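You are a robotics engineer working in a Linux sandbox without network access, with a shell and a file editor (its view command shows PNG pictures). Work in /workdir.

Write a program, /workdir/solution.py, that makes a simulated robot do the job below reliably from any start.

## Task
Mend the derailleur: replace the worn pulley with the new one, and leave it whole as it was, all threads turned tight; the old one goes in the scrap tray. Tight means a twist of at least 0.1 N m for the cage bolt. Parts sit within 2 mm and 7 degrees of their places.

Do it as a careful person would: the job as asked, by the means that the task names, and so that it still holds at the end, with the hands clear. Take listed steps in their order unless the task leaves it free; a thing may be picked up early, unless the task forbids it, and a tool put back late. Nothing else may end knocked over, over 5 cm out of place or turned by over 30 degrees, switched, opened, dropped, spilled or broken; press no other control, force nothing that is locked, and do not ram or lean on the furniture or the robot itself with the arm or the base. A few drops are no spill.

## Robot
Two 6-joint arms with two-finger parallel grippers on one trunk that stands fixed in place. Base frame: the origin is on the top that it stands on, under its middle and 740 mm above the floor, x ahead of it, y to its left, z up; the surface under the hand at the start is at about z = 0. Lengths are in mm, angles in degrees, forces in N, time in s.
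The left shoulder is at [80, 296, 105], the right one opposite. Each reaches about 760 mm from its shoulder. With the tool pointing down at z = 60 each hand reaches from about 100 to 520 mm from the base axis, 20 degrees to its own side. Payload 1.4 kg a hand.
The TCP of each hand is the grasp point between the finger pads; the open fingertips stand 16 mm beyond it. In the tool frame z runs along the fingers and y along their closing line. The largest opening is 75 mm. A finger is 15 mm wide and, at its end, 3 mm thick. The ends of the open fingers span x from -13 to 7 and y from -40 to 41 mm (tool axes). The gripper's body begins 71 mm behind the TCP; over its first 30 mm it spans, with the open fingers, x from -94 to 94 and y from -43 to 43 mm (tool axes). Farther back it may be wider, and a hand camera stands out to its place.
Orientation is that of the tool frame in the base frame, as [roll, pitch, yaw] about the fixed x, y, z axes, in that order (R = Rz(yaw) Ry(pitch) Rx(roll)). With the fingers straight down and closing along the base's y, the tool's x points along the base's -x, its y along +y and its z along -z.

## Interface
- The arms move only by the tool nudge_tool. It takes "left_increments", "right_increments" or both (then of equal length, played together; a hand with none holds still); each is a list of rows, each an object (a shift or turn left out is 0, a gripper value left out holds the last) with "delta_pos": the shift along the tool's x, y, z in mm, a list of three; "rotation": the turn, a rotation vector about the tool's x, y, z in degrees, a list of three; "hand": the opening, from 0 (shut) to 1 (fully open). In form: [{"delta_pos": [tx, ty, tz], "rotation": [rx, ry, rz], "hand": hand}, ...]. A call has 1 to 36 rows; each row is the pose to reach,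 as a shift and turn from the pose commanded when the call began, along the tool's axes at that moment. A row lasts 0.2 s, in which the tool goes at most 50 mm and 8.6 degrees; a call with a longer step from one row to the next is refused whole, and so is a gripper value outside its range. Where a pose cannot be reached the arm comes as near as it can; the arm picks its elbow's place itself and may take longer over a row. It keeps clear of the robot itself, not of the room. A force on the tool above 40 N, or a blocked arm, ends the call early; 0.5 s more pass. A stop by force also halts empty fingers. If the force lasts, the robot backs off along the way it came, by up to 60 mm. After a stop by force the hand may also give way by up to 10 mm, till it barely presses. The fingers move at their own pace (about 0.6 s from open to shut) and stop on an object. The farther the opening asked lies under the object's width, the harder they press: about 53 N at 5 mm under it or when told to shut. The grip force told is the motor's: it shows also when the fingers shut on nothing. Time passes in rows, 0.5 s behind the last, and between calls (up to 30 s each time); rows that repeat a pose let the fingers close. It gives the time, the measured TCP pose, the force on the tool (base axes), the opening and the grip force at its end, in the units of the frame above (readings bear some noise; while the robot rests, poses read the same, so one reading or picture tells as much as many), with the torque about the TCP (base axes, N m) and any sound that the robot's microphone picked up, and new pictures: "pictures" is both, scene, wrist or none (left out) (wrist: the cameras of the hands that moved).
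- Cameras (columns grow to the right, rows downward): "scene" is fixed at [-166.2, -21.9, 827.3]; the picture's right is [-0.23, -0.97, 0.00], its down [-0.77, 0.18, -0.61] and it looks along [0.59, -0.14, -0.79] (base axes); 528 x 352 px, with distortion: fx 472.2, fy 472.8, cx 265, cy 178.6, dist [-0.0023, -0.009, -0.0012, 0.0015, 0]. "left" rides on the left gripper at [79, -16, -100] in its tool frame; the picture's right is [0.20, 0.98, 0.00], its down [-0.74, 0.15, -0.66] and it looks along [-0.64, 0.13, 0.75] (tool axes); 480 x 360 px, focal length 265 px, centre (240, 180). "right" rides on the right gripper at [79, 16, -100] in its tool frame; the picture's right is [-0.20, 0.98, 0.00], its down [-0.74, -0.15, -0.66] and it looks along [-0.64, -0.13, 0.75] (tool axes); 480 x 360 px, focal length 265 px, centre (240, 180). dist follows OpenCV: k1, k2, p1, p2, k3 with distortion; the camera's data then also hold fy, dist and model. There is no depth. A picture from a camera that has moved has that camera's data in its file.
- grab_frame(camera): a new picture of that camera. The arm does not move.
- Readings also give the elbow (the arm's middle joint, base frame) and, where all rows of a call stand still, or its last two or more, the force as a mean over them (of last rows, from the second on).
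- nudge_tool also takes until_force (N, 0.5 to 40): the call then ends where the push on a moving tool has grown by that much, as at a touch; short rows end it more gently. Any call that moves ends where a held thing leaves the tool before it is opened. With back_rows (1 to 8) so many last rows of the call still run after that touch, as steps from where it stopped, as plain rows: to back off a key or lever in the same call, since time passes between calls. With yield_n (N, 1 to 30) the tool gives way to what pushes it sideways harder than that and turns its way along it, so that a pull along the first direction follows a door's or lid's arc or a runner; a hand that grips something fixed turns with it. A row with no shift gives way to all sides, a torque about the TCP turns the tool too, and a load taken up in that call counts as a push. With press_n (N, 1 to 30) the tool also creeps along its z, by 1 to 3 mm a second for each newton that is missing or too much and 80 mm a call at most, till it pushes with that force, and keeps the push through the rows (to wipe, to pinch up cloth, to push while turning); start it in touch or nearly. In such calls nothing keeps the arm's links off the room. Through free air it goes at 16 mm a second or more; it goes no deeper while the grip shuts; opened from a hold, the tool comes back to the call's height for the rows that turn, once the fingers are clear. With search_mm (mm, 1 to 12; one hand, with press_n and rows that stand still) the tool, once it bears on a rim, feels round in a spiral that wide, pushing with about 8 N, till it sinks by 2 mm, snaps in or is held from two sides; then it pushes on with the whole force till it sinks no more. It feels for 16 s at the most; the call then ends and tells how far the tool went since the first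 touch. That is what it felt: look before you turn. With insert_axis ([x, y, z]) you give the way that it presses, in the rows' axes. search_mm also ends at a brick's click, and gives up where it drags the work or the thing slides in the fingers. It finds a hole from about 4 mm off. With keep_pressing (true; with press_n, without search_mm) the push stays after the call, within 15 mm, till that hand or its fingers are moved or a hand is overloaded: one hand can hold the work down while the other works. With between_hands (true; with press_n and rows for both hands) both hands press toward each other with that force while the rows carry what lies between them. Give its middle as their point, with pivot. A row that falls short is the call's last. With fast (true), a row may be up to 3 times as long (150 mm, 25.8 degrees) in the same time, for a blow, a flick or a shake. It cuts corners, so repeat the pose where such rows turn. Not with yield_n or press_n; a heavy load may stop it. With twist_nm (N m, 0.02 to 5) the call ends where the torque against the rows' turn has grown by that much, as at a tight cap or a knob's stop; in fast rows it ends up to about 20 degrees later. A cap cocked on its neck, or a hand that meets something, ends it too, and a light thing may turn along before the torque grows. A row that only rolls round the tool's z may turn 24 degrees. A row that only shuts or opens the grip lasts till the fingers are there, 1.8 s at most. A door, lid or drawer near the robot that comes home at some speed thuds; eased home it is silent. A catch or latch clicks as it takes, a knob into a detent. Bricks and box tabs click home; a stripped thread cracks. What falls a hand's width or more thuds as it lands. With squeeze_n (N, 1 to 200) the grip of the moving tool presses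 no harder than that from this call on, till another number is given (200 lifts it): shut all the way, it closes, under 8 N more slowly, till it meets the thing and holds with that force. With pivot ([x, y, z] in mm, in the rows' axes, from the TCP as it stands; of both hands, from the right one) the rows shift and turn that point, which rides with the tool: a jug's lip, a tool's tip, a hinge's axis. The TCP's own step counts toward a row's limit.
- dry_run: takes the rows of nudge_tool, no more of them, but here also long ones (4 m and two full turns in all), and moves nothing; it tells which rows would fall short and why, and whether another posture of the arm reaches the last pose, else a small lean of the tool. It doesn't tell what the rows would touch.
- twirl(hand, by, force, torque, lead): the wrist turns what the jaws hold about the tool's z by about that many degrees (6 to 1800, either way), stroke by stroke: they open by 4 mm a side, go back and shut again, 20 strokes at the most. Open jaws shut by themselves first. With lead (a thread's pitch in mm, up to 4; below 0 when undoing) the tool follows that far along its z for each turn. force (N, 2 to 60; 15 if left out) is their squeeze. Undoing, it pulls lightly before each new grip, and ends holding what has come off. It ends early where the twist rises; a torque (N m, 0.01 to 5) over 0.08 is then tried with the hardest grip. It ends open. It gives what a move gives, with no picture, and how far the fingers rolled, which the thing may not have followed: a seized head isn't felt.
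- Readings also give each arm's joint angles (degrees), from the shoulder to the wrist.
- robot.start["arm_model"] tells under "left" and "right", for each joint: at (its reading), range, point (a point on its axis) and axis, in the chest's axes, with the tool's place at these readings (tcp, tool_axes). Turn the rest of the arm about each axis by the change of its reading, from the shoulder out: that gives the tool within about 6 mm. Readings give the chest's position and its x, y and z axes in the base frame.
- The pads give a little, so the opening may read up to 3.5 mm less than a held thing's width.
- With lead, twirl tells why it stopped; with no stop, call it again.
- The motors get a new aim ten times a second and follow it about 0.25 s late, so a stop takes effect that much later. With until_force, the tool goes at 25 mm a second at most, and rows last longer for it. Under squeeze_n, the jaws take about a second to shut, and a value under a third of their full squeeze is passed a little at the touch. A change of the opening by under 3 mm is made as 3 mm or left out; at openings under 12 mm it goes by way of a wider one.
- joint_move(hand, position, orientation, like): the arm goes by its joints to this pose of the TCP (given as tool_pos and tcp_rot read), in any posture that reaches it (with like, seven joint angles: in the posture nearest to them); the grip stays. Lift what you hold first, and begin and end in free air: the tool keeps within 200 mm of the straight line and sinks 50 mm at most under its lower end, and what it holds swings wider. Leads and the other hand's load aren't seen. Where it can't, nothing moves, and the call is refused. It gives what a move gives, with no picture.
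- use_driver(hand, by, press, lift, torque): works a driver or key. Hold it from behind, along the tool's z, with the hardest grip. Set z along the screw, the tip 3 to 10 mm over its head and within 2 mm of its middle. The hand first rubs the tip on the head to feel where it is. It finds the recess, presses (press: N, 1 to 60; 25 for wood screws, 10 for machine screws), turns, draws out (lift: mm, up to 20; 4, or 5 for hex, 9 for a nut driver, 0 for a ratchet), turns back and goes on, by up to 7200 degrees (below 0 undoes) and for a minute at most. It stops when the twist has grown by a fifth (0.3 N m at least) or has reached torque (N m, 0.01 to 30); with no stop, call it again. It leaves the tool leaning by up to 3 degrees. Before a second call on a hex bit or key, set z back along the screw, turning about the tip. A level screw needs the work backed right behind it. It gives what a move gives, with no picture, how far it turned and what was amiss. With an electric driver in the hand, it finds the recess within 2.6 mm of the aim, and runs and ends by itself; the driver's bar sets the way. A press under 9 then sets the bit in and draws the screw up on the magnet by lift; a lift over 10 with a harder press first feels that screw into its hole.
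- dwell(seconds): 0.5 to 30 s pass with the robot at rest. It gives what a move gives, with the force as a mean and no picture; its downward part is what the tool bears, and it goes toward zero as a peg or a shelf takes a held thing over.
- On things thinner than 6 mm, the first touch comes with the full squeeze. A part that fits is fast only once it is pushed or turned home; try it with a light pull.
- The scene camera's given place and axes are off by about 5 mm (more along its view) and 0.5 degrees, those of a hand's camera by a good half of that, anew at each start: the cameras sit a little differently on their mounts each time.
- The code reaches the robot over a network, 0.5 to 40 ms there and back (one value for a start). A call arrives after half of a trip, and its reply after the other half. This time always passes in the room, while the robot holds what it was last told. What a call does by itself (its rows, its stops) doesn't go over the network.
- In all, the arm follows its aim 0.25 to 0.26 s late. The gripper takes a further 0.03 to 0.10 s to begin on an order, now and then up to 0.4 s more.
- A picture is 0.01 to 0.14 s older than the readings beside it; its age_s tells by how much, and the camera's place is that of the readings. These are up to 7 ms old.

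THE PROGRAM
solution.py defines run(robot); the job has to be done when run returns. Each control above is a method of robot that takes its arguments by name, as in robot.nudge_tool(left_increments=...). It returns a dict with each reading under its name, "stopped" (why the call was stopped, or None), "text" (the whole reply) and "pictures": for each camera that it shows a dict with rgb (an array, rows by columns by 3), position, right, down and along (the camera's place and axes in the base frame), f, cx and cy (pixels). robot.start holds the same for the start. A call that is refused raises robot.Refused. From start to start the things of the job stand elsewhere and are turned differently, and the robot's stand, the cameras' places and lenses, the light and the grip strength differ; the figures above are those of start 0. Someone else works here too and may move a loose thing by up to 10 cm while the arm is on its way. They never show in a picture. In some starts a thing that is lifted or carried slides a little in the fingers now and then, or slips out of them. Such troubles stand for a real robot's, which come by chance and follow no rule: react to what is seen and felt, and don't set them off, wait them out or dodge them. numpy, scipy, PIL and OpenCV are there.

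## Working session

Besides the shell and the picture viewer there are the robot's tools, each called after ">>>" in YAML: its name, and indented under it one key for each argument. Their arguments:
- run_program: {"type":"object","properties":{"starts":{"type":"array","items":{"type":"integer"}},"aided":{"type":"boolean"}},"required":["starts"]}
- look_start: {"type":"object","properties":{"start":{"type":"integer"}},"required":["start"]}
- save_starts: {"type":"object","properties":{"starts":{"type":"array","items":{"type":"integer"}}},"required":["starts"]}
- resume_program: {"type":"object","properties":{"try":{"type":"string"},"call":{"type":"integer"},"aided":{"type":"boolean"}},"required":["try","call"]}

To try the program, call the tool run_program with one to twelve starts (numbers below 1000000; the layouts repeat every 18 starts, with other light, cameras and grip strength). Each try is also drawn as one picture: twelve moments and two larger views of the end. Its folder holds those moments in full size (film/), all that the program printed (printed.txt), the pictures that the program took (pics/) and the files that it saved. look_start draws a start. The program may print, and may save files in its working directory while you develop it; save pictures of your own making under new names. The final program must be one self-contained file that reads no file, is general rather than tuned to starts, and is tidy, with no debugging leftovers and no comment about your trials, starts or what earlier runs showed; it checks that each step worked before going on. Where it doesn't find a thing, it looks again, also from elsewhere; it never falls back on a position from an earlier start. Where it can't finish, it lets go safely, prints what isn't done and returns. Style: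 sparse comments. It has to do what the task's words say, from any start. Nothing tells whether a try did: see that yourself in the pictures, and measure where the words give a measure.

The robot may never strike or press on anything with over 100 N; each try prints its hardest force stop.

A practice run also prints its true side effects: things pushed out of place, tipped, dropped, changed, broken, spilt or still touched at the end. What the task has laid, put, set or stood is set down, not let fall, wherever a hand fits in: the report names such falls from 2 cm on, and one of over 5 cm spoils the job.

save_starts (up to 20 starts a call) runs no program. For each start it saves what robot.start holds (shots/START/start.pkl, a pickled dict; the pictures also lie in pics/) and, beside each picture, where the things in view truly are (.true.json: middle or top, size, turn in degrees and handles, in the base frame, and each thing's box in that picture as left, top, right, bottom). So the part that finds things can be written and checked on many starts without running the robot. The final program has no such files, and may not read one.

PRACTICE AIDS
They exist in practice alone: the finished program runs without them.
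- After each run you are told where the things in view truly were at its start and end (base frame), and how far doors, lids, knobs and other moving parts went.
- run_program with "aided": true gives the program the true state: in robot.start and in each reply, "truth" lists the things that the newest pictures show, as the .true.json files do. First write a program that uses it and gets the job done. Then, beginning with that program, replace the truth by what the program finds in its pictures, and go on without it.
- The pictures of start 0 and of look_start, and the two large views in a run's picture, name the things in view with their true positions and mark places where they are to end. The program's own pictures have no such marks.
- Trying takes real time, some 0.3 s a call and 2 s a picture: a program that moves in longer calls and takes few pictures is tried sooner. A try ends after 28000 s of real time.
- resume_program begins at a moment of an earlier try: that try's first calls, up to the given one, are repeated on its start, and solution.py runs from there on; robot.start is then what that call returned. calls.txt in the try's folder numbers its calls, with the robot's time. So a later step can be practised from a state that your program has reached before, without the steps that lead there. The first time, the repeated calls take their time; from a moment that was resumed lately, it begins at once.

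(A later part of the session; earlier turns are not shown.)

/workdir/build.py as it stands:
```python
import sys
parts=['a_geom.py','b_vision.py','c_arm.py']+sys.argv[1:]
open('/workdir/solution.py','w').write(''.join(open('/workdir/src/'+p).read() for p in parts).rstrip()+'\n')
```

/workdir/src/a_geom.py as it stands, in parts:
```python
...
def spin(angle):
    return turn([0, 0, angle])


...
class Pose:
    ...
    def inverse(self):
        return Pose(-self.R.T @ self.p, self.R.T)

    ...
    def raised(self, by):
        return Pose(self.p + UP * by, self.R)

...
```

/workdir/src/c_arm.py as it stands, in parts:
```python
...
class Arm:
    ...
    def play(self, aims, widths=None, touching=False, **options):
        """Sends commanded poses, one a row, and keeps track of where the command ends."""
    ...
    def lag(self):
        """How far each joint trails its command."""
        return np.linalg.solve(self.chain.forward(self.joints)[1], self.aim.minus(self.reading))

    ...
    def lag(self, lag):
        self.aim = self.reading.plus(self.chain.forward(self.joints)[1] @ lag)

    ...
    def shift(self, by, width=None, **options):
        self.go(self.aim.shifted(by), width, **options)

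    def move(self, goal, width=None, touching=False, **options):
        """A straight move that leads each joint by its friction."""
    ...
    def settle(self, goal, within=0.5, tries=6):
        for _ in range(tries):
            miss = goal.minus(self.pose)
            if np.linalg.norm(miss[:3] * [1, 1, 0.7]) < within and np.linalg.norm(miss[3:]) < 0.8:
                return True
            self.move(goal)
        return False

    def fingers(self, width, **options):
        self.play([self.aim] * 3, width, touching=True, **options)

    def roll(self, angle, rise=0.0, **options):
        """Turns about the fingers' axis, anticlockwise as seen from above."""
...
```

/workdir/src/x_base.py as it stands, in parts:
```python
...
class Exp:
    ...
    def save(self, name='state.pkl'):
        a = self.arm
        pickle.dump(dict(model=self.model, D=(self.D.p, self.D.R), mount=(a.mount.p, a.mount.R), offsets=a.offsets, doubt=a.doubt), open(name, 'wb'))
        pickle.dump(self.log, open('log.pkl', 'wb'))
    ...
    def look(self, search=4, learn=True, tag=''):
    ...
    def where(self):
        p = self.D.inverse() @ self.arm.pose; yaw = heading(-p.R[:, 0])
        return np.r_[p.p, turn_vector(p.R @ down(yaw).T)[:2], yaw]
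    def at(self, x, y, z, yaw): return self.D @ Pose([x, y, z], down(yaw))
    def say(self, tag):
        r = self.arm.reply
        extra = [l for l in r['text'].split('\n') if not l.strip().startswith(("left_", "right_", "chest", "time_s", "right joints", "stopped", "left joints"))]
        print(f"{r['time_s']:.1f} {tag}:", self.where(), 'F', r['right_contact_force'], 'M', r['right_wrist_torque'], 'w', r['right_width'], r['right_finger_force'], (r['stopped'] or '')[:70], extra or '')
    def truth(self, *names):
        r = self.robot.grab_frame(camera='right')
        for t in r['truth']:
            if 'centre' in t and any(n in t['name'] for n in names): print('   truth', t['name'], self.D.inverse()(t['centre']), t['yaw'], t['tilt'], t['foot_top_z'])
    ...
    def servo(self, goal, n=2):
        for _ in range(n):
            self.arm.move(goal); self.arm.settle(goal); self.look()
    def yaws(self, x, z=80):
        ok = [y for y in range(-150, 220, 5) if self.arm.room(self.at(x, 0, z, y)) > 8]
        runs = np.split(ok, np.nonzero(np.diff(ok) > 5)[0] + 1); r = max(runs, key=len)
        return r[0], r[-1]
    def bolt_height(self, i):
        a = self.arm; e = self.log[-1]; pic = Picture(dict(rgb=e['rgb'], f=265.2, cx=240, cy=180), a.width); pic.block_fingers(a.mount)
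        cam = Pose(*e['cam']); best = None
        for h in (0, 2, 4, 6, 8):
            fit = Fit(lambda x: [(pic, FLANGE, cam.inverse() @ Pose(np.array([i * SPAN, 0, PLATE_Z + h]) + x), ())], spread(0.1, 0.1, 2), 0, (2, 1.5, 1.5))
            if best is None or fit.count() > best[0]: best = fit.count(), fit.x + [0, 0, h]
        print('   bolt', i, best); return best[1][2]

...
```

View /workdir/start0/pics/000_scene.png

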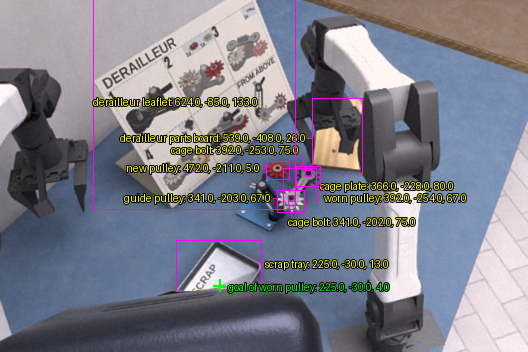

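View /workdir/start0/pics/000_right.png

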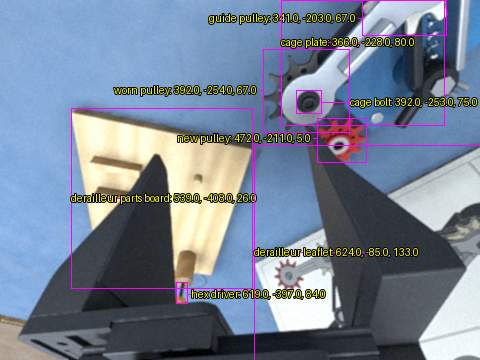

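```bash
cd /workdir; cat > src/x12.py <<'EOF'

def run(robot):
    X = Exp(robot, '/workdir/runs/015_start1/on25.pkl'); a = X.arm
    X.present['bolt1'] = X.present['bolt0'] = X.present['worn'] = False; X.present['new'] = True
    for i, opts in ((0, dict(twist_nm=0.25)), (1, dict())):
        x = 72 * i
        lo, hi = X.yaws(x); print(lo, hi)
        a.move(X.at(x, 0, 105, 90), 21); a.move(X.at(x, 0, 105, hi)); X.look(6)
        X.servo(X.at(x, 0, 90, hi), 1); h = X.bolt_height(i)
        for k in range(16):
            g = X.at(x, 0, max(77.0, 75.5 + h), hi)
            a.move(g); a.settle(g, 0.7, 3)
            a.fingers(0, squeeze_n=30 if h > 1.5 else 200); X.say('grip')
            if h > 1.2 or i == 0:
                a.roll(lo - hi, -0.8 * (hi - lo) / 360, touching=True, **opts); X.say('rolled')
                stop = a.reply['stopped']
            else:
                for j in range(7):
                    a.roll(-30, -0.07, touching=True); X.say('  part')
                stop = False
            yaw = X.where()[5]
            a.fingers(21); a.shift([0, 0, 3])
            a.roll((hi - yaw + 20) % 360 - 20)
            X.look(); h = X.bolt_height(i); X.truth('bolt')
            if stop: 
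                X.stops = getattr(X, 'stops', 0) + 1
                if X.stops >= 3: X.stops = 0; break
        a.move(X.at(x, 0, 105, hi)); a.move(X.at(x, 0, 105, 90))
    X.save('end.pkl')
EOF
python3 build.py x_base.py x12.py
```

```text
(no output)
```

>>> resume_program:
  try: "runs/015_start1"
  call: 867
  aided: true

```text
start 1: the program ran to its end; ended at 1573 s after 370 calls; force stops 1, the hardest at 40 N; side effects: none; picture: runs/016_start1/film.png
truly, at the start (base frame, mm): guide pulley middle [341.0, -203.0, 67.0], turned -45.0 degrees; new pulley middle [360.0, -281.0, 5.0], turned -11.0 degrees; cage plate middle [366.0, -228.0, 80.0], turned -45.0 degrees; cage bolt middle [341.0, -202.0, 75.0], turned -45.0 degrees; cage bolt middle [392.0, -253.0, 75.0], turned -45.0 degrees; worn pulley middle [392.0, -254.0, 67.0], turned -45.0 degrees; scrap tray top [225.0, -30.0, 4.0], turned -45.0 degrees; derailleur parts board middle [564.0, -419.0, 26.0], turned -66.0 degrees; hex driver middle [629.0, -467.0, 84.0], turned -66.0 degrees; scrap tray middle [225.0, -30.0, 13.0], turned -45.0 degrees; derailleur leaflet middle [567.0, 33.0, 133.0], turned -36.0 degrees
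truly, at the end (base frame, mm): guide pulley middle [341.0, -203.0, 67.0], turned -45.0 degrees; new pulley middle [392.0, -252.0, 67.0], turned 98.0 degrees; cage plate middle [366.0, -228.0, 80.0], turned -45.0 degrees; cage bolt middle [341.0, -202.0, 75.0], turned 21.0 degrees; cage bolt middle [392.0, -253.0, 75.0], turned 34.0 degrees; worn pulley middle [224.0, -29.0, 9.0], turned 65.0 degrees; scrap tray top [225.0, -30.0, 4.0], turned -45.0 degrees; derailleur parts board middle [564.0, -419.0, 26.0], turned -66.0 degrees; scrap tray middle [225.0, -30.0, 13.0], turned -45.0 degrees; hex driver middle [629.0, -467.0, 84.0], turned -66.0 degrees; derailleur leaflet middle [567.0, 33.0, 133.0], turned -36.0 degrees
7] F [-1.3, -1.2, -0.6] M [0.07, -0.01, 0.11] w 7.0 51.8  ['stops so far: 1, the hardest at 40 N']
1545.7   part: [72.    0.03 78.35  0.31 -0.44 50.87] F [-0.9, 0.4, -0.1] M [-0.04, -0.12, -0.02] w 6.1 52.2  ['stops so far: 1, the hardest at 40 N']
1546.8   part: [72.41  0.16 78.48  0.08 -0.61 21.37] F [0.1, -0.5, 0.5] M [0.05, 0.04, 0.1] w 7.0 52.1  ['stops so far: 1, the hardest at 40 N']
1547.9   part: [71.45  0.41 78.26 -0.06 -0.25 -9.33] F [-0.6, 0.4, -0.3] M [-0.11, 0.04, 0.0] w 6.1 51.7  ['stops so far: 1, the hardest at 40 N']
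1549.0   part: [ 71.3    0.84  78.46   0.16  -0.03 -38.93] F [1.4, 1.7, 1.4] M [-0.08, 0.02, 0.08] w 7.0 51.8  ['stops so far: 1, the hardest at 40 N']
  look 34 : n 38 share 0.84 corr [-0.19  0.37 -0.67  0.15 -0.05  0.01] sd [0.15 0.2  0.29] at [ 72.71   0.26  79.78  -0.01   0.11 169.08]
   bolt 1 (24, array([ 0.12,  0.26, -0.27]))
   truth cage bolt [-0.71  0.71 75.  ] 21.0 0 [68.0, 81.0]
   truth cage bolt [71.42  0.71 75.  ] 35.0 0 [68.0, 81.0]
1556.8 grip: [ 72.7    0.3   77.89   0.15  -0.03 170.38] F [-1.0, 0.9, 0.0] M [-0.01, -0.05, -0.01] w 6.1 52.0  ['stops so far: 1, the hardest at 40 N']
1557.9   part: [ 72.64  -0.19  78.07   0.25  -0.12 141.18] F [-0.7, 0.3, 0.9] M [-0.07, 0.03, 0.04] w 7.0 52.2  ['stops so far: 1, the hardest at 40 N']
1559.0   part: [ 72.23   0.03  77.99   0.26  -0.41 111.08] F [-0.5, -0.8, -0.3] M [0.07, 0.07, -0.01] w 6.1 51.7  ['stops so far: 1, the hardest at 40 N']
1560.1   part: [72.25  0.53 78.1   0.48 -0.62 81.38] F [-0.7, 0.8, 0.0] M [0.07, 0.05, 0.06] w 7.0 52.0  ['stops so far: 1, the hardest at 40 N']
1561.2   part: [72.29  0.15 78.09  0.35 -0.48 51.08] F [-0.4, -0.2, 0.8] M [0.01, -0.08, -0.02] w 6.1 52.1  ['stops so far: 1, the hardest at 40 N']
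1562.3   part: [72.85  0.17 78.12  0.01 -0.36 21.78] F [0.4, -0.4, 0.1] M [-0.01, -0.08, 0.05] w 7.0 52.0  ['stops so far: 1, the hardest at 40 N']
1563.5   part: [71.81  0.14 78.   -0.12 -0.27 -9.12] F [-0.4, -0.3, 0.4] M [-0.12, -0.02, 0.01] w 6.1 51.9  ['stops so far: 1, the hardest at 40 N']
1564.6   part: [ 71.56   0.77  77.71  -0.15  -0.16 -38.42] F [0.6, -0.6, 0.3] M [0.1, -0.03, 0.06] w 7.0 52.0  ['stops so far: 1, the hardest at 40 N']
  look 35 : n 35 share 0.80 corr [-0.14  0.17 -0.44  0.24 -0.06  0.05] sd [0.14 0.21 0.31] at [ 71.67  -0.06  79.5    0.08   0.25 168.83]
   bolt 1 (24, array([ 0.14,  0.28, -0.26]))
   truth cage bolt [-0.71  0.71 75.  ] 21.0 0 [68.0, 81.0]
   truth cage bolt [71.42  0.71 75.  ] 34.0 0 [68.0, 81.0]
```

```bash
cd /workdir; sed "s/\['stops so far.*//" runs/016_start1/printed.txt | grep -v "truth cage" | cut -c1-190 | head -170
```

```text
-50 180
  look 0 : n 86 share 0.75 corr [ 0.2  -0.05 -0.17 -0.05  0.06  0.2 ] sd [0.11 0.13 0.24] at [ -1.88  -0.73 105.25  -0.19   0.15 180.  ]
  look 1 : n 80 share 0.75 corr [ 0.49 -0.38  0.02  0.03  0.1   0.1 ] sd [0.08 0.11 0.2 ] at [   0.65   -0.28   90.18    0.1    -0.18 -179.89]
   bolt 0 (24, array([0.03, 0.18, 4.73]))
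1146.5 grip: [  0.38   0.04  79.68   0.01  -0.08 179.81] F [0.2, -1.1, -0.8] M [0.03, -0.04, 0.01] w 12.2 29.7  
1149.6 rolled: [  1.02  -0.13  78.89  -0.25   0.24 -50.09] F [-1.1, 0.6, 0.2] M [-0.07, 0.02, -0.03] w 12.2 29.1  
  look 2 : n 79 share 0.76 corr [ 0.39 -0.39  0.12  0.06  0.14  0.07] sd [0.07 0.1  0.19] at [ -0.24   1.79  81.94   0.3    0.17 179.99]
   bolt 0 (23, array([0.04, 0.15, 4.13]))
1157.3 grip: [  0.47  -0.2   79.24   0.09  -0.02 179.8 ] F [0.5, 0.7, -0.1] M [-0.01, 0.03, -0.03] w 12.2 28.9  
1160.5 rolled: [  0.64  -0.35  78.75  -0.38   0.07 -49.9 ] F [1.3, 0.8, 1.0] M [-0.08, 0.02, -0.01] w 12.2 28.6  
  look 3 : n 72 share 0.80 corr [0.11 0.68 0.3  0.14 0.02 0.27] sd [0.07 0.1  0.18] at [  -1.22   -0.63   82.21   -0.17   -0.02 -180.  ]
   bolt 0 (24, array([0.02, 0.08, 3.62]))
1170.1 grip: [  -0.03   -0.11   78.02    0.03    0.08 -179.9 ] F [-1.6, 0.7, 0.7] M [-0.02, 0.02, -0.04] w 12.2 29.1  
1173.2 rolled: [ -0.52   0.09  77.65  -0.39   0.2  -49.59] F [0.1, -0.2, 1.2] M [0.01, -0.02, 0.01] w 12.2 28.2  
  look 4 : n 74 share 0.80 corr [ 0.18 -0.06  0.21 -0.02 -0.02  0.03] sd [0.07 0.1  0.17] at [  1.37  -0.75  80.56  -0.43  -0.02 179.19]
   bolt 0 (23, array([0.02, 0.09, 3.26]))
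1182.3 grip: [  0.46   0.18  79.28   0.16  -0.15 179.89] F [0.6, -0.9, -0.1] M [0.01, 0.05, 0.01] w 12.2 29.4  
1185.4 rolled: [  0.09   0.37  78.78  -0.31   0.07 -49.81] F [-0.1, 0.1, 2.1] M [0.06, -0.04, 0.04] w 12.2 29.0  
  look 5 : n 79 share 0.77 corr [0.14 0.25 0.46 0.01 0.05 0.11] sd [0.07 0.1  0.17] at [  0.41   1.41  81.24  -0.06   0.03 179.87]
   bolt 0 (24, array([0.02, 0.08, 2.79]))
1194.3 grip: [ -0.4    0.17  79.36   0.14  -0.09 179.67] F [-0.8, -1.0, 0.1] M [-0.04, 0.01, 0.06] w 12.2 29.3  
1197.4 rolled: [  0.1   -0.1   78.75  -0.42   0.06 -49.73] F [0.8, 0.0, 1.3] M [-0.06, 0.04, 0.03] w 12.2 28.9  
  look 6 : n 81 share 0.78 corr [ 0.18 -0.17  0.24 -0.01  0.15  0.05] sd [0.06 0.09 0.18] at [  0.65   1.63  80.78  -0.05  -0.12 179.62]
   bolt 0 (24, array([0.03, 0.14, 2.2 ]))
1204.9 grip: [ -0.2    0.08  77.59   0.05  -0.12 179.92] F [0.7, -1.4, 0.5] M [-0.03, 0.06, 0.0] w 12.2 28.9  
1208.0 rolled: [  0.07  -0.14  77.18  -0.27   0.29 -49.48] F [0.4, 0.3, 0.6] M [0.01, 0.0, -0.01] w 12.2 29.0  
  look 7 : n 71 share 0.80 corr [0.2  0.13 0.13 0.01 0.03 0.13] sd [0.07 0.1  0.18] at [  0.47  -0.36  80.39  -0.05   0.12 179.5 ]
   bolt 0 (24, array([0.03, 0.14, 1.68]))
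1215.5 grip: [   0.14    0.25   77.21    0.44    0.   -180.  ] F [1.1, 0.6, 0.3] M [0.03, 0.04, -0.02] w 12.2 29.1  
1218.6 rolled: [ -0.24   0.39  76.97  -0.11  -0.36 -49.5 ] F [1.0, 0.1, -0.3] M [-0.12, 0.0, 0.02] w 12.2 28.9  
  look 8 : n 74 share 0.73 corr [-0.38  0.9   0.04  0.08 -0.04  0.08] sd [0.07 0.11 0.18] at [ -1.27   1.4   78.81   0.24  -0.08 179.56]
   bolt 0 (24, array([0.01, 0.05, 1.21]))
1225.8 grip: [   0.24   -0.07   77.31    0.03    0.03 -179.94] F [-0.3, 1.6, 0.0] M [-0.05, 0.02, -0.04] w 12.2 52.1  
1229.0 rolled: [  0.02   0.06  77.1    0.05   0.22 -49.54] F [-1.1, 0.7, -0.5] M [-0.13, 0.01, 0.0] w 12.2 52.4  
  look 9 : n 66 share 0.72 corr [ 0.02  0.48  0.19  0.02 -0.01  0.02] sd [0.07 0.11 0.2 ] at [  1.66   0.04  80.79  -0.02   0.02 179.61]
   bolt 0 (24, array([0.01, 0.05, 0.82]))
1237.0 grip: [  0.88   0.57  77.19   0.18   0.01 179.91] F [0.3, -1.0, 0.6] M [-0.01, -0.04, -0.03] w 11.8 52.0  
1240.2 rolled: [ -0.7    1.16  77.27   0.15   0.32 -49.19] F [0.5, -0.5, 1.8] M [0.1, -0.01, 0.03] w 11.8 51.8  
  look 10 : n 71 share 0.77 corr [ 0.43 -0.43  0.09  0.07  0.14  0.07] sd [0.06 0.09 0.17] at [  1.35   0.6   79.81   0.01   0.05 179.16]
   bolt 0 (24, array([0.03, 0.14, 0.06]))
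1249.6 grip: [  -0.67   -0.18   77.1    -0.19    0.06 -179.74] F [0.4, -0.5, -0.6] M [0.03, 0.09, 0.0] w 11.8 52.4  
1253.9 rolled: [ -0.54   1.44  78.89  -0.16   0.26 -49.34] F [0.1, 0.8, 0.5] M [-0.14, 0.01, -0.02] w 7.0 52.2  
  look 11 : n 79 share 0.74 corr [ 0.14  0.12  0.2  -0.15  0.03  0.11] sd [0.07 0.11 0.18] at [ -0.36   2.52  79.82   0.04  -0.07 179.31]
   bolt 0 (22, array([0.04, 0.14, 0.03]))
1261.9 grip: [   0.36   -0.31   76.93    0.13   -0.17 -179.99] F [-1.0, 0.6, -0.1] M [0.05, 0.05, 0.05] w 11.8 52.4  
1266.2 rolled: [  0.44  -0.28  78.8    0.08   0.15 -49.29] F [0.9, -0.1, 1.6] M [0.09, 0.02, 0.04] w 7.0 51.9  
  look 12 : n 69 share 0.75 corr [ 0.16 -0.28 -0.07 -0.02  0.13  0.11] sd [0.06 0.09 0.17] at [  1.1   -0.21  78.57   0.06   0.28 179.32]
   bolt 0 (24, array([ 0.05,  0.17, -0.1 ]))
1274.2 grip: [   0.31    0.11   76.68    0.24   -0.02 -179.98] F [-0.1, 0.2, -0.1] M [-0.09, -0.1, 0.02] w 11.8 51.7  
1278.9 rolled: [ -1.01   1.51  79.02   0.25  -0.08 -49.28] F [0.2, 0.2, 1.1] M [-0.14, 0.04, 0.02] w 7.0 51.7  
  look 13 : n 70 share 0.78 corr [ 0.26  0.05  0.07 -0.05  0.1   0.07] sd [0.07 0.09 0.17] at [ -0.34   0.56  79.69   0.22  -0.16 179.19]
   bolt 0 (24, array([ 0.04,  0.15, -0.15]))
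1288.3 grip: [   0.45   -0.1    77.09   -0.08   -0.04 -179.91] F [0.0, -0.5, -0.7] M [-0.14, -0.05, 0.02] w 11.8 51.7  
1293.4 rolled: [  0.42   0.29  78.45   0.2    0.09 -49.21] F [-0.1, 0.6, 2.9] M [-0.17, -0.07, 0.0] w 7.0 52.5  
  look 14 : n 70 share 0.77 corr [ 0.25 -0.12  0.13 -0.12  0.12  0.12] sd [0.06 0.09 0.16] at [  1.3    0.71  78.12  -0.22   0.23 179.03]
   bolt 0 (24, array([ 0.04,  0.14, -0.  ]))
1301.4 grip: [ -0.34   0.3   76.94   0.15  -0.3  179.63] F [0.3, -0.8, 0.5] M [-0.07, -0.07, -0.02] w 11.8 51.8  
1306.5 rolled: [ -0.82   1.32  78.78   0.1   -0.23 -49.67] F [0.1, -0.4, 3.1] M [-0.07, 0.04, 0.06] w 7.0 51.9  
  look 15 : n 76 share 0.75 corr [-0.13  0.78  0.34 -0.11  0.05  0.31] sd [0.07 0.1  0.18] at [ -1.87   1.66  79.54   0.09  -0.03 179.54]
   bolt 0 (24, array([0.04, 0.17, 0.04]))
1314.5 grip: [   0.91    0.19   77.06    0.18   -0.13 -179.96] F [0.1, 0.4, 0.6] M [-0.07, -0.11, -0.02] w 11.8 52.2  
1319.6 rolled: [  0.55  -0.29  79.1   -0.02   0.1  -49.06] F [-0.5, -0.1, 1.2] M [-0.16, 0.08, 0.05] w 7.0 51.9  
  look 16 : n 78 share 0.85 corr [ 0.11 -0.28  0.5  -0.04  0.06  0.13] sd [0.06 0.09 0.16] at [  2.4   -1.46  78.13   0.03   0.12 178.68]
   bolt 0 (24, array([ 0.05,  0.15, -0.11]))
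1327.5 grip: [  0.07   0.37  77.73   0.01  -0.28 179.68] F [0.9, 0.4, 0.1] M [0.04, 0.0, -0.1] w 11.8 52.1  
1332.3 rolled: [ -0.01   0.28  79.14   0.21  -0.59 -48.72] F [0.5, 0.8, 1.7] M [-0.15, -0.04, 0.08] w 7.0 52.2  
  look 17 : n 70 share 0.77 corr [0.35 0.07 0.01 0.09 0.11 0.04] sd [0.06 0.09 0.17] at [ -0.03   0.16  79.69   0.06  -0.15 178.8 ]
   bolt 0 (24, array([ 0.05,  0.17, -0.05]))
-60 170
  look 18 : n 55 share 0.86 corr [ 0.34 -0.16 -0.39  0.28  0.05  0.08] sd [0.13 0.18 0.3 ] at [ 71.84  -0.19 103.18  -0.02   0.25 170.45]
  look 19 : n 47 share 0.89 corr [ 0.11  0.07 -0.43  0.21 -0.    0.03] sd [0.12 0.19 0.31] at [ 72.34  -0.15  89.22   0.08   0.16 169.8 ]
   bolt 1 (18, array([0.11, 0.26, 4.4 ]))
1350.6 grip: [ 72.4    0.6   79.22   0.19   0.15 170.1 ] F [0.4, -0.5, 0.5] M [0.03, 0.01, 0.0] w 12.2 28.4  
1353.7 rolled: [ 72.55   0.38  78.59  -0.42   0.38 -59.59] F [0.2, -0.1, 1.0] M [-0.02, 0.03, 0.02] w 12.2 28.7  
  look 20 : n 38 share 0.76 corr [-0.33  0.94 -0.86  0.1   0.06  0.13] sd [0.12 0.19 0.29] at [ 71.05   0.77  79.97  -0.45   0.12 170.01]
   bolt 1 (21, array([0.13, 0.31, 3.92]))
1361.9 grip: [ 72.29   0.72  79.     0.13  -0.01 170.1 ] F [-0.4, -0.7, 0.0] M [0.03, -0.03, -0.04] w 12.2 29.9  
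1365.0 rolled: [ 71.79   0.79  78.55   0.31   0.23 -59.7 ] F [2.8, -0.2, 0.6] M [-0.03, 0.03, -0.05] w 12.2 28.7  
  look 21 : n 38 share 0.79 corr [-0.43  0.76 -0.56  0.01  0.06  0.17] sd [0.14 0.19 0.29] at [ 72.22   0.38  81.3    0.34   0.18 169.65]
   bolt 1 (23, array([0.15, 0.33, 3.61]))
1373.2 grip: [ 72.51   0.51  79.68  -0.2    0.09 170.05] F [0.8, -0.3, -0.1] M [0.0, 0.0, 0.01] w 12.2 28.9  
1376.3 rolled: [ 71.16   1.29  79.06  -0.52   0.33 -59.45] F [0.1, 0.5, 1.2] M [0.06, 0.05, 0.0] w 12.2 28.7  
  look 22 : n 40 share 0.82 corr [-0.32  1.22 -0.73  0.22  0.12  0.18] sd [0.12 0.19 0.29] at [ 71.69   0.9   81.61  -0.16   0.41 169.55]
   bolt 1 (22, array([0.13, 0.3 , 2.89]))
1385.9 grip: [ 72.89   0.39  79.03   0.06   0.05 170.05] F [-0.5, 0.1, -0.2] M [-0.01, 0.0, -0.05] w 12.2 28.5  
1389.0 rolled: [ 70.57   2.35  78.38   0.17   0.49 -59.55] F [2.3, 0.7, 1.2] M [-0.03, 0.05, 0.03] w 12.2 27.9  
  look 23 : n 38 share 0.81 corr [-0.36  0.79 -0.43  0.16  0.03  0.14] sd [0.14 0.19 0.27] at [ 74.32   1.42  80.62  -0.13  -0.12 169.81]
   bolt 1 (23, array([0.1 , 0.26, 2.35]))
1396.4 grip: [ 72.8    0.4   77.84   0.36  -0.22 169.91] F [0.7, 0.1, 0.3] M [-0.05, 0.01, 0.0] w 12.2 28.0  
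1399.6 rolled: [ 71.39   1.32  77.28   0.21  -0.07 -59.99] F [1.0, -0.3, 0.8] M [0.06, 0.0, 0.03] w 12.2 27.6  
  look 24 : n 42 share 0.86 corr [-0.11 -0.3  -0.71  0.16 -0.03 -0.11] sd [0.14 0.19 0.28] at [ 71.68  -0.16  79.84  -0.05   0.03 169.67]
   bolt 1 (23, array([0.12, 0.28, 1.97]))
1409.2 grip: [ 71.86   0.19  77.94  -0.03   0.13 169.67] F [-0.4, 0.3, 0.2] M [0.01, 0.01, 0.0] w 12.2 29.3  
1412.3 rolled: [ 72.54  -0.47  77.61  -0.48   0.19 -59.93] F [1.4, -0.3, 0.3] M [-0.01, 0.08, -0.02] w 12.2 29.0  
  look 25 : n 41 share 0.82 corr [-0.47  0.51 -0.53  0.14  0.04  0.07] sd [0.13 0.19 0.29] at [ 71.01   0.93  80.2   -0.41   0.54 169.65]
   bolt 1 (24, array([0.11, 0.26, 1.48]))
1419.9 grip: [ 71.86   0.34  77.73   0.07  -0.07 170.35] F [1.4, -0.1, -0.1] M [0.0, 0.01, -0.03] w 12.2 51.8  
1423.1 rolled: [ 71.78   0.37  76.88  -0.17  -0.04 -59.65] F [0.7, 0.7, 0.5] M [-0.09, 0.07, 0.0] w 12.2 52.2  
  look 26 : n 41 share 0.84 corr [-0.38  0.85 -0.65  0.2   0.01  0.08] sd [0.14 0.19 0.29] at [ 71.86   0.39  79.71   0.22  -0.08 169.76]
   bolt 1 (24, array([0.13, 0.3 , 0.92]))
1432.5 grip: [ 72.19   0.4   76.11   0.03  -0.03 169.96] F [1.6, 0.7, 0.7] M [0.0, 0.04, -0.01] w 12.2 52.4  
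1433.6   part: [ 72.43  -0.21  76.49   0.32  -0.12 140.16] F [1.5, 0.3, 0.1] M [0.02, -0.08, -0.01] w 12.2 52.1  
1434.7   part: [ 72.26  -0.29  76.11   0.25  -0.33 110.46] F [-0.2, 1.3, -0.4] M [-0.17, 0.01, -0.02] w 12.2 51.9  
1435.8   part: [71.83 -0.4  76.3   0.12 -0.28 80.56] F [0.0, 1.1, -0.8] M [-0.15, 0.09, 0.01] w 12.2 51.9  
1437.0   part: [71.97 -0.17 76.4   0.1  -0.07 50.16] F [2.1, 0.2, 0.4] M [0.01, 0.2, 0.03] w 12.2 51.9  
1438.3   part: [71.74 -0.31 76.14 -0.09  0.   20.46] F [-2.8, 1.1, 0.2] M [-0.06, -0.1, 0.02] w 12.2 52.0  
1439.4   part: [71.62  0.05 76.32 -0.15  0.22 -9.44] F [0.7, 1.0, 0.1] M [-0.14, -0.09, 0.05] w 12.2 51.5  
1440.5   part: [ 71.6    0.22  76.14  -0.18   0.2  -39.54] F [0.9, -0.8, 0.7] M [0.01, -0.01, 0.04] w 12.2 52.3  
  look 27 : n 35 share 0.73 corr [-0.39  0.97 -0.71  0.19  0.02  0.15] sd [0.14 0.2  0.3 ] at [ 72.19  -0.75  78.03  -0.33   0.26 169.22]
   bolt 1 (24, array([0.11, 0.25, 0.44]))
1447.5 grip: [ 72.31   0.66  76.85   0.17  -0.27 169.82] F [-1.3, 0.2, -0.3] M [0.09, 0.07, -0.01] w 11.8 51.9  
1448.6   part: [ 72.86  -0.87  78.73   0.11  -0.48 140.32] F [-0.5, -0.8, 0.1] M [0.08, 0.03, 0.01] w 6.1 51.6  
1449.7   part: [ 72.36  -1.41  78.76  -0.02  -0.52 110.52] F [0.1, -0.3, 1.0] M [-0.05, 0.14, -0.04] w 6.1 52.3  
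1450.9   part: [71.4  -1.89 78.65 -0.21 -0.31 80.42] F [-0.6, -0.1, 0.2] M [-0.05, 0.05, 0.04] w 6.1 51.7  
1452.0   part: [70.45 -1.39 78.86 -0.1  -0.43 50.82] F [-0.6, -0.1, 0.3] M [0.08, -0.11, 0.08] w 6.1 51.8  
1453.1   part: [69.94 -0.39 78.58  0.05 -0.16 20.62] F [-1.0, -0.5, -0.3] M [-0.03, -0.1, 0.03] w 6.1 52.0  
1454.2   part: [70.2   0.4  78.35  0.04  0.18 -9.58] F [-2.6, 0.4, -1.0] M [-0.1, -0.02, 0.0] w 6.1 51.9  
1455.3   part: [ 70.65   1.46  78.35   0.17   0.01 -39.38] F [-1.3, 0.2, -0.1] M [-0.03, 0.0, -0.01] w 6.1 51.4  
  look 28 : n 37 share 0.79 corr [-0.6   1.12 -0.69  0.18  0.05  0.08] sd [0.18 0.2  0.29] at [ 71.9    0.92  79.78   0.16  -0.15 169.65]
   bolt 1 (24, array([0.11, 0.24, 0.13]))
1462.4 grip: [ 72.37   0.22  78.17  -0.04  -0.11 170.06] F [0.1, 0.8, 0.4] M [0.03, 0.02, 0.0] w 7.0 51.5  
1463.5   part: [ 72.51  -0.09  77.96   0.23  -0.45 140.85] F [-0.4, 0.7, 0.3] M [-0.17, -0.01, -0.01] w 7.0 51.9  
1464.6   part: [ 72.    -0.51  78.28   0.02  -0.38 110.45] F [-1.9, -0.1, 0.3] M [0.03, 0.02, 0.04] w 7.0 51.7  
1465.7   part: [71.76 -0.55 78.18  0.14 -0.48 80.55] F [-2.0, -0.3, 0.0] M [-0.11, 0.11, 0.0] w 7.0 52.1  
1466.8   part: [71.6  -0.52 78.07  0.15 -0.4  50.45] F [0.1, 0.0, 0.3] M [0.03, 0.15, 0.0] w 7.0 51.8  
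1468.0   part: [71.19 -0.08 77.9   0.05 -0.23 20.55] F [1.6, -1.4, 1.9] M [0.0, 0.05, 0.0] w 7.0 52.0  
1469.1   part: [71.42  0.01 78.17  0.02 -0.22 -9.15] F [3.6, 1.1, 1.4] M [-0.01, 0.14, -0.01] w 7.0 51.8  
1470.2   part: [ 71.92  -0.15  77.98   0.09  -0.33 -39.35] F [0.3, -0.1, 0.8] M [-0.14, 0.09, -0.01] w 6.1 52.1  
  look 29 : n 38 share 0.79 corr [-0.49  0.89 -0.5   0.17 -0.05  0.12] sd [0.15 0.21 0.31] at [ 72.42  -0.61  78.25  -0.12   0.05 169.49]
   bolt 1 (24, array([ 0.1 ,  0.21, -0.26]))
1479.6 grip: [ 73.06   0.16  78.16   0.1   -0.3  170.09] F [0.8, -0.7, -0.3] M [-0.03, 0.03, 0.04] w 7.0 51.9 stopped in row 3 (right hand): the force on the tool passed its limit  
1480.7   part: [ 72.73  -0.58  78.33  -0.08  -0.34 139.89] F [-0.4, -1.5, -0.3] M [0.18, 0.0, -0.12] w 6.4 51.6  
1481.8   part: [ 72.55  -0.94  78.25  -0.58  -0.37 111.79] F [-0.4, -1.5, -0.7] M [0.22, 0.02, 0.13] w 6.1 51.8  
1482.9   part: [71.85 -0.67 78.35 -0.25 -0.26 80.89] F [-0.8, -1.8, -1.0] M [0.05, 0.07, -0.02] w 7.0 52.3  
1484.1   part: [71.77 -0.39 78.36 -0.16 -0.14 51.59] F [-1.0, 1.1, -0.1] M [-0.01, -0.05, 0.14] w 6.1 51.6  
1485.2   part: [72.64 -0.03 78.4  -0.2  -0.31 20.89] F [1.5, 1.4, 2.8] M [0.0, -0.05, 0.03] w 7.0 52.0  
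1486.3   part: [71.94 -0.02 78.27 -0.2  -0.24 -8.61] F [1.2, -0.1, 2.7] M [0.13, 0.06, 0.1] w 6.1 52.4  
1487.4   part: [ 71.37   0.18  78.09  -0.36  -0.08 -38.91] F [-0.9, 0.5, 0.1] M [-0.03, -0.05, 0.06] w 7.0 52.3  
  look 30 : n 31 share 0.74 corr [-0.22 -0.96 -0.55  0.04  0.   -0.06] sd [0.2  0.22 0.3 ] at [ 73.64  -0.11  79.6   -0.3   -0.2  168.72]
   bolt 1 (24, array([ 0.12,  0.26, -0.26]))
1495.2 grip: [ 72.57  -0.16  77.91   0.04  -0.07 169.92] F [-0.1, -1.2, 1.9] M [0.12, -0.01, 0.08] w 6.4 51.9  
1496.3   part: [ 72.53  -0.36  78.09   0.21  -0.23 140.71] F [-1.0, -0.1, -0.2] M [-0.14, -0.05, 0.03] w 7.0 51.7  
1497.5   part: [ 73.05   0.25  78.     0.02  -0.38 111.32] F [-1.2, 0.2, 0.7] M [-0.02, 0.04, 0.12] w 6.1 52.0  
1498.6   part: [73.67  1.61 78.21  0.34 -0.77 81.02] F [-0.2, -0.8, 1.3] M [0.02, -0.05, 0.02] w 7.0 51.6  
1499.7   part: [73.36  1.08 78.31  0.11 -0.81 51.22] F [-2.3, -1.2, 0.2] M [0.07, -0.05, 0.17] w 6.1 52.0  
1500.8   part: [74.45  0.07 78.25 -0.33 -0.68 21.02] F [0.5, -0.2, 0.2] M [-0.02, -0.01, 0.04] w 7.0 52.0  
1501.9   part: [73.11 -0.33 78.22 -0.26 -0.92 -9.08] F [0.4, -1.2, 0.7] M [-0.08, 0.06, 0.08] w 6.1 51.9  
1503.0   part: [ 72.64  -0.31  78.22  -0.27  -0.34 -39.08] F [0.9, 0.2, 0.9] M [-0.11, 0.05, 0.08] w 7.0 51.6  
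  look 31 : n 36 share 0.82 corr [-0.21  0.36 -0.6   0.24  0.07 -0.02] sd [0.12 0.2  0.3 ] at [ 70.46   2.77  79.94   0.21   0.4  169.05]
   bolt 1 (23, array([ 0.14,  0.31, -0.33]))
1510.8 grip: [ 72.36   0.29  77.66   0.17  -0.2  170.05] F [-0.3, -0.3, 2.2] M [0.09, 0.08, 0.07] w 6.1 52.3  
1511.9   part: [ 72.83  -0.35  77.96   0.28  -0.68 140.85] F [-0.4, -0.1, 0.0] M [0.0, 0.08, 0.03] w 7.0 52.2  
1513.0   part: [ 72.49   0.13  78.06  -0.1   -0.48 111.15] F [0.3, -1.3, 0.5] M [0.13, 0.01, 0.05] w 6.1 52.0  
1514.1   part: [72.45  0.48 78.26  0.15 -0.52 81.05] F [1.4, -0.7, -0.3] M [-0.05, 0.17, 0.14] w 7.0 51.5  
1515.3   part: [72.61 -0.13 78.17 -0.09 -0.5  51.05] F [-0.3, 0.8, 0.4] M [0.03, 0.11, 0.07] w 6.1 51.8  
1516.4   part: [71.82 -0.46 78.19 -0.1  -0.25 20.85] F [0.6, -0.6, 1.5] M [0.03, 0.0, 0.06] w 7.0 52.0  
1517.5   part: [71.66 -0.06 78.07 -0.24 -0.11 -9.05] F [-0.4, 0.9, 1.1] M [-0.03, -0.1, 0.07] w 6.1 51.9  
1518.6   part: [ 71.6    0.92  77.98  -0.09  -0.22 -38.85] F [0.9, -0.7, 0.5] M [0.0, 0.03, 0.06] w 7.0 52.1  
  look 32 : n 34 share 0.77 corr [-0.45  0.22 -0.54  0.14  0.02  0.06] sd [0.2  0.22 0.29] at [ 73.42  -0.38  79.71  -0.34  -0.1  168.84]
   bolt 1 (24, array([ 0.1 ,  0.22, -0.31]))
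1526.3 grip: [ 73.34  -0.27  77.93   0.35  -0.25 170.23] F [-0.7, 0.4, 1.3] M [-0.07, -0.03, 0.04] w 6.1 52.3  
1527.5   part: [ 73.76  -1.26  78.01   0.22  -0.5  140.73] F [-2.4, -0.6, -0.8] M [-0.16, 0.0, -0.01] w 7.0 52.4  
1528.6   part: [ 72.44  -0.65  78.23   0.07  -0.62 111.03] F [1.3, 0.1, 1.4] M [-0.12, 0.08, 0.07] w 6.1 52.6  
1529.7   part: [72.15 -0.41 78.11  0.38 -0.27 81.33] F [-1.1, 0.3, 0.3] M [0.01, 0.02, 0.05] w 7.0 51.9  
1530.8   part: [72.49  0.32 78.41  0.43 -0.43 51.13] F [-2.0, -1.4, 1.0] M [0.04, -0.1, 0.02] w 6.1 51.5  
1532.0   part: [73.22  0.21 78.15  0.11 -0.47 21.43] F [0.3, -0.3, 0.9] M [0.0, -0.12, 0.08] w 7.0 52.2  
1533.1   part: [72.38 -0.03 78.12  0.02 -0.27 -8.97] F [1.5, -0.2, 1.7] M [-0.06, 0.02, 0.07] w 6.1 52.4  
1534.2   part: [ 71.6    0.64  78.13  -0.19  -0.54 -38.57] F [1.6, 2.3, 2.1] M [-0.21, 0.09, 0.02] w 7.0 51.9  
  look 33 : n 38 share 0.83 corr [-0.27  0.79 -0.51  0.16 -0.    0.1 ] sd [0.13 0.19 0.3 ] at [ 71.53   1.6   79.85   0.34   0.05 168.97]
   bolt 1 (24, array([ 0.13,  0.28, -0.18]))
```

```bash
cd /workdir; awk '$2>1226 && $2<1252' runs/016_start1/calls.txt; grep "truth cage" runs/016_start1/printed.txt | awk '{print $4,$5,$6,$7,$8,$9,$10}' | paste - - | head -40; grep -l twirl runs/*/solution.py; grep -h -i "twirl" runs/00[2-6]*/printed.txt | head
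```

```text
945 1229.0 s nudge_tool
946 1230.3 s nudge_tool
947 1231.0 s nudge_tool
948 1234.1 s nudge_tool
949 1234.1 s grab_frame
950 1234.2 s grab_frame
951 1234.9 s nudge_tool
952 1235.7 s nudge_tool
953 1237.0 s nudge_tool
954 1240.2 s nudge_tool
955 1241.5 s nudge_tool
956 1242.2 s nudge_tool
957 1245.3 s nudge_tool
958 1245.3 s grab_frame
959 1245.4 s grab_frame
960 1246.1 s nudge_tool
961 1246.8 s nudge_tool
962 1247.5 s nudge_tool
963 1248.3 s nudge_tool
964 1249.6 s nudge_tool
[-0.71 0.71 79. ] -168.0 0 [72.0,	[-0.71 0.71 78. ] -38.0 0 [72.0,
[-0.71 0.71 78. ] 97.0 0 [71.0,	[-0.71 0.71 77. ] -135.0 0 [71.0,
[-0.71 0.71 77. ] -4.0 0 [70.0,	[-0.71 0.71 76. ] 129.0 0 [70.0,
[-0.71 0.71 76. ] -102.0 0 [69.0,	[-0.71 0.71 75. ] 29.0 0 [69.0,
[-0.71 0.71 75. ] 161.0 0 [68.0,	[-0.71 0.71 75. ] 36.0 0 [68.0,
[-0.71 0.71 75. ] 32.0 0 [68.0,	[-0.71 0.71 75. ] 31.0 0 [68.0,
[-0.71 0.71 75. ] 27.0 0 [68.0,	[-0.71 0.71 75. ] 27.0 0 [68.0,
[-0.71 0.71 75. ] 24.0 0 [68.0,	[71.42 0.71 79. ] 65.0 0 [73.0,
[-0.71 0.71 75. ] 21.0 0 [68.0,	[-0.71 0.71 75. ] 21.0 0 [68.0,
[71.42 0.71 79. ] -163.0 0 [72.0,	[-0.71 0.71 75. ] 21.0 0 [68.0,
[71.42 0.71 78. ] -30.0 0 [72.0,	[-0.71 0.71 75. ] 21.0 0 [68.0,
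[71.42 0.71 78. ] 99.0 0 [71.0,	[-0.71 0.71 75. ] 21.0 0 [68.0,
[71.42 0.71 77. ] -115.0 0 [71.0,	[-0.71 0.71 75. ] 21.0 0 [68.0,
[71.42 0.71 77. ] 16.0 0 [70.0,	[-0.71 0.71 75. ] 21.0 0 [68.0,
[71.42 0.71 76. ] 150.0 0 [70.0,	[-0.71 0.71 75. ] 21.0 0 [68.0,
[71.42 0.71 76. ] -80.0 0 [69.0,	[-0.71 0.71 75. ] 21.0 0 [68.0,
[71.42 0.71 75. ] 73.0 0 [69.0,	[-0.71 0.71 75. ] 21.0 0 [68.0,
[71.42 0.71 75. ] -114.0 0 [69.0,	[-0.71 0.71 75. ] 21.0 0 [68.0,
[71.42 0.71 75. ] 62.0 0 [68.0,	[-0.71 0.71 75. ] 21.0 0 [68.0,
[71.42 0.71 75. ] 40.0 0 [68.0,	[-0.71 0.71 75. ] 21.0 0 [68.0,
[71.42 0.71 75. ] 38.0 0 [68.0,	[-0.71 0.71 75. ] 21.0 0 [68.0,
[71.42 0.71 75. ] 37.0 0 [68.0,	[-0.71 0.71 75. ] 21.0 0 [68.0,
[71.42 0.71 75. ] 36.0 0 [68.0,	[-0.71 0.71 75. ] 21.0 0 [68.0,
[71.42 0.71 75. ] 35.0 0 [68.0,	[-0.71 0.71 75. ] 21.0 0 [68.0,
[71.42 0.71 75. ] 34.0 0 [68.0,	
runs/005_start1/solution.py
101.3 twirl: [ 70.84   0.57  77.06  -0.66   0.59 152.59] F [0.4, 0.2, -0.1] M [0.06, 0.01, 0.02] w 74.9 0.1  ['fingers rolled: -470.0', 'strokes: 4']
188.1 twirl: [ 71.21   0.33  77.3   -0.59   1.14 151.95] F [-1.0, -0.4, 0.2] M [0.03, 0.03, -0.02] w 74.6 0.0  ['fingers rolled: -361.0', 'strokes: 4']
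238.2 twirl: [ 73.11   0.28  77.16  -1.28   2.   151.27] F [0.5, 0.9, 0.5] M [-0.01, 0.0, -0.01] w 19.8 0.0  ['fingers rolled: -540.0', 'strokes: 4']
```

```bash
cd /workdir; cat > src/x13.py <<'EOF'

def run(robot):
    X = Exp(robot, '/workdir/runs/016_start1/end.pkl'); a = X.arm
    X.present['bolt1'] = X.present['bolt0'] = X.present['worn'] = False; X.present['new'] = True
    def yaw():
        r = robot.grab_frame(camera='right')
        return [t['yaw'] for t in r['truth'] if t['name'] == 'cage bolt' and abs(X.D.inverse()(t['centre'])[0]) < 5]
    X.look()
    g = X.at(0, 0, 77, 180); a.move(g); a.settle(g, 0.7, 3)
    a.fingers(0, squeeze_n=30); a.roll(-230, -0.5, touching=True); a.fingers(21); a.shift([0, 0, 3]); a.roll(230); X.look(); print(yaw())
    g = X.at(0, 0, 78, 180); a.move(g); a.settle(g, 0.5, 3); a.move(g.raised(-7), pace=2, touching=True); X.say('press')
    a.fingers(0, squeeze_n=200); X.say('grip')
    a.roll(-75, touching=True); print(yaw())
    for k in range(30):
        a.aim = a.aim @ Pose(R=spin(3))
        old = a.aim @ Pose(R=spin(-3)); new = a.aim; a.aim = old
        a.play([new] * 12, touching=True)
        print(k, 'yaw', X.where().round(2), 'lag', a.lag.round(2), 'M', a.reply['right_wrist_torque'], 'F', a.force, 'w', a.width, yaw())
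        if k == 0: print(a.reply['text'])
    a.fingers(21); a.shift([0, 0, 8]); print(yaw())
    a.roll(150); X.look()
    g = X.at(0, 0, 78.5, 165); a.move(g); a.settle(g, 0.5, 3)
    r = robot.twirl(hand='right', by=90, torque=0.2, lead=0.8); print(r['text']); print(yaw())
    r = robot.twirl(hand='right', by=90, torque=0.3, lead=0.8); print(r['text']); print(yaw())
EOF
python3 build.py x_base.py x13.py
```

```text
(no output)
```

>>> resume_program:
  try: "runs/016_start1"
  call: 950
  aided: true

```text
start 1: the program ran to its end; ended at 1368 s after 89 calls; force stops 0; side effects: none; picture: runs/017_start1/film.png
truly, at the start (base frame, mm): guide pulley middle [341.0, -203.0, 67.0], turned -45.0 degrees; new pulley middle [360.0, -281.0, 5.0], turned -11.0 degrees; cage plate middle [366.0, -228.0, 80.0], turned -45.0 degrees; cage bolt middle [341.0, -202.0, 75.0], turned -45.0 degrees; cage bolt middle [392.0, -253.0, 75.0], turned -45.0 degrees; worn pulley middle [392.0, -254.0, 67.0], turned -45.0 degrees; scrap tray top [225.0, -30.0, 4.0], turned -45.0 degrees; derailleur parts board middle [564.0, -419.0, 26.0], turned -66.0 degrees; hex driver middle [629.0, -467.0, 84.0], turned -66.0 degrees; scrap tray middle [225.0, -30.0, 13.0], turned -45.0 degrees; derailleur leaflet middle [567.0, 33.0, 133.0], turned -36.0 degrees
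truly, at the end (base frame, mm): guide pulley middle [341.0, -203.0, 67.0], turned -45.0 degrees; new pulley middle [392.0, -252.0, 67.0], turned 98.0 degrees; cage plate middle [366.0, -228.0, 80.0], turned -45.0 degrees; cage bolt middle [341.0, -202.0, 75.0], turned -10.0 degrees; worn pulley middle [224.0, -29.0, 9.0], turned 65.0 degrees; scrap tray top [225.0, -30.0, 4.0], turned -45.0 degrees; scrap tray middle [225.0, -30.0, 13.0], turned -45.0 degrees; derailleur leaflet middle [567.0, 33.0, 133.0], turned -36.0 degrees; derailleur parts board middle [564.0, -419.0, 26.0], turned -66.0 degrees; hex driver middle [629.0, -467.0, 84.0], turned -66.0 degrees
0.03, 0.12] F [-0.5 -0.4  4.9] w 11.8 [4.0]
25 yaw [-2.03 -1.07 76.01  0.76 -0.13 27.72] lag [-0.2   0.55  0.85 -0.53  0.49  0.64] M [-0.07, 0.0, 0.05] F [ 0.2 -0.1  3.2] w 11.8 [1.0]
26 yaw [-1.88 -1.04 76.11  0.81 -0.28 24.72] lag [-0.22  0.62  0.81 -0.45  0.39  0.62] M [-0.11, -0.12, 0.09] F [-0.3  0.8  5.1] w 11.8 [-2.0]
27 yaw [-1.3  -0.9  76.1   0.96 -0.16 22.02] lag [-0.07  0.54  0.89 -0.38  0.57  1.07] M [-0.09, -0.14, 0.07] F [1.  1.7 4.3] w 11.8 [-5.0]
28 yaw [-1.97 -0.92 76.19  1.05 -0.19 18.82] lag [-0.12  0.72  0.69 -0.26  0.59  0.82] M [-0.11, -0.09, 0.09] F [0.  0.7 3.1] w 11.8 [-7.0]
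29 yaw [-2.25 -0.86 76.19  0.9  -0.09 15.82] lag [-0.14  0.54  0.88 -0.45  0.61  0.79] M [-0.03, 0.03, 0.1] F [-0.1  0.2  3.7] w 11.8 [-10.0]
[-10.0]
  look 2 : n 73 share 0.83 corr [ 0.09 -0.53  0.02 -0.24 -0.16 -0.04] sd [0.06 0.11 0.16] at [  1.24  -3.43  77.7   -0.18  -0.36 164.53]
time_s: 1353.9
left_tool_pos: [305.0, 297.4, 134.7]
left_tcp_rot: [-179.7, -1.1, -180.0]
left_contact_force: [-0.1, 0.1, -0.2]
left_mean force: [-0.23, 0.11, 0.13]
left_wrist_torque: [-0.02, 0.0, 0.01]
left_width: 74.9
left_finger_force: 0.0
left_joint angles: [0.4, 4.7, 0.0, 97.7, 78.7, 89.7, 0.4]
left_elbow: [102.0, 299.9, 368.1]
right_tool_pos: [341.2, -201.8, 94.3]
right_tcp_rot: [179.6, 0.4, -152.6]
right_contact_force: [-0.1, -0.4, -0.5]
right_mean force: [0.05, 0.14, 0.13]
right_wrist_torque: [0.01, -0.01, -0.01]
right_width: 13.8
right_finger_force: 0.0
right_joint angles: [20.1, 15.1, 0.0, 94.4, 70.2, 89.6, -7.4]
right_elbow: [142.9, -270.0, 359.8]
chest position: [0.0, 0.1, 105.1]
chest axes: [[1.0, 0.0, 0.0], [0.0, 1.0, 0.0], [0.0, 0.0, 1.0]]
fingers rolled: 90.0
strokes: 2
[-10.0]
time_s: 1368.0
left_tool_pos: [305.0, 297.4, 134.7]
left_tcp_rot: [-179.7, -1.1, -180.0]
left_contact_force: [0.3, 1.3, -0.5]
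left_mean force: [0.13, -0.11, -0.08]
left_wrist_torque: [0.02, -0.04, 0.03]
left_width: 74.9
left_finger_force: 0.0
left_joint angles: [0.4, 4.7, 0.0, 97.7, 78.7, 89.7, 0.4]
left_elbow: [102.0, 299.9, 368.1]
right_tool_pos: [341.7, -200.8, 94.0]
right_tcp_rot: [179.6, -0.2, 119.0]
right_contact_force: [0.2, -0.1, 0.5]
right_mean force: [0.53, 0.02, 0.29]
right_wrist_torque: [-0.04, 0.01, 0.04]
right_width: 13.1
right_finger_force: 0.0
right_joint angles: [11.2, 8.2, 0.0, 102.9, 68.6, 89.7, 72.1]
right_elbow: [115.8, -289.2, 366.0]
chest position: [0.0, 0.1, 105.1]
chest axes: [[1.0, 0.0, 0.0], [0.0, 1.0, 0.0], [0.0, 0.0, 1.0]]
fingers rolled: 90.0
strokes: 3
[-10.0]
```

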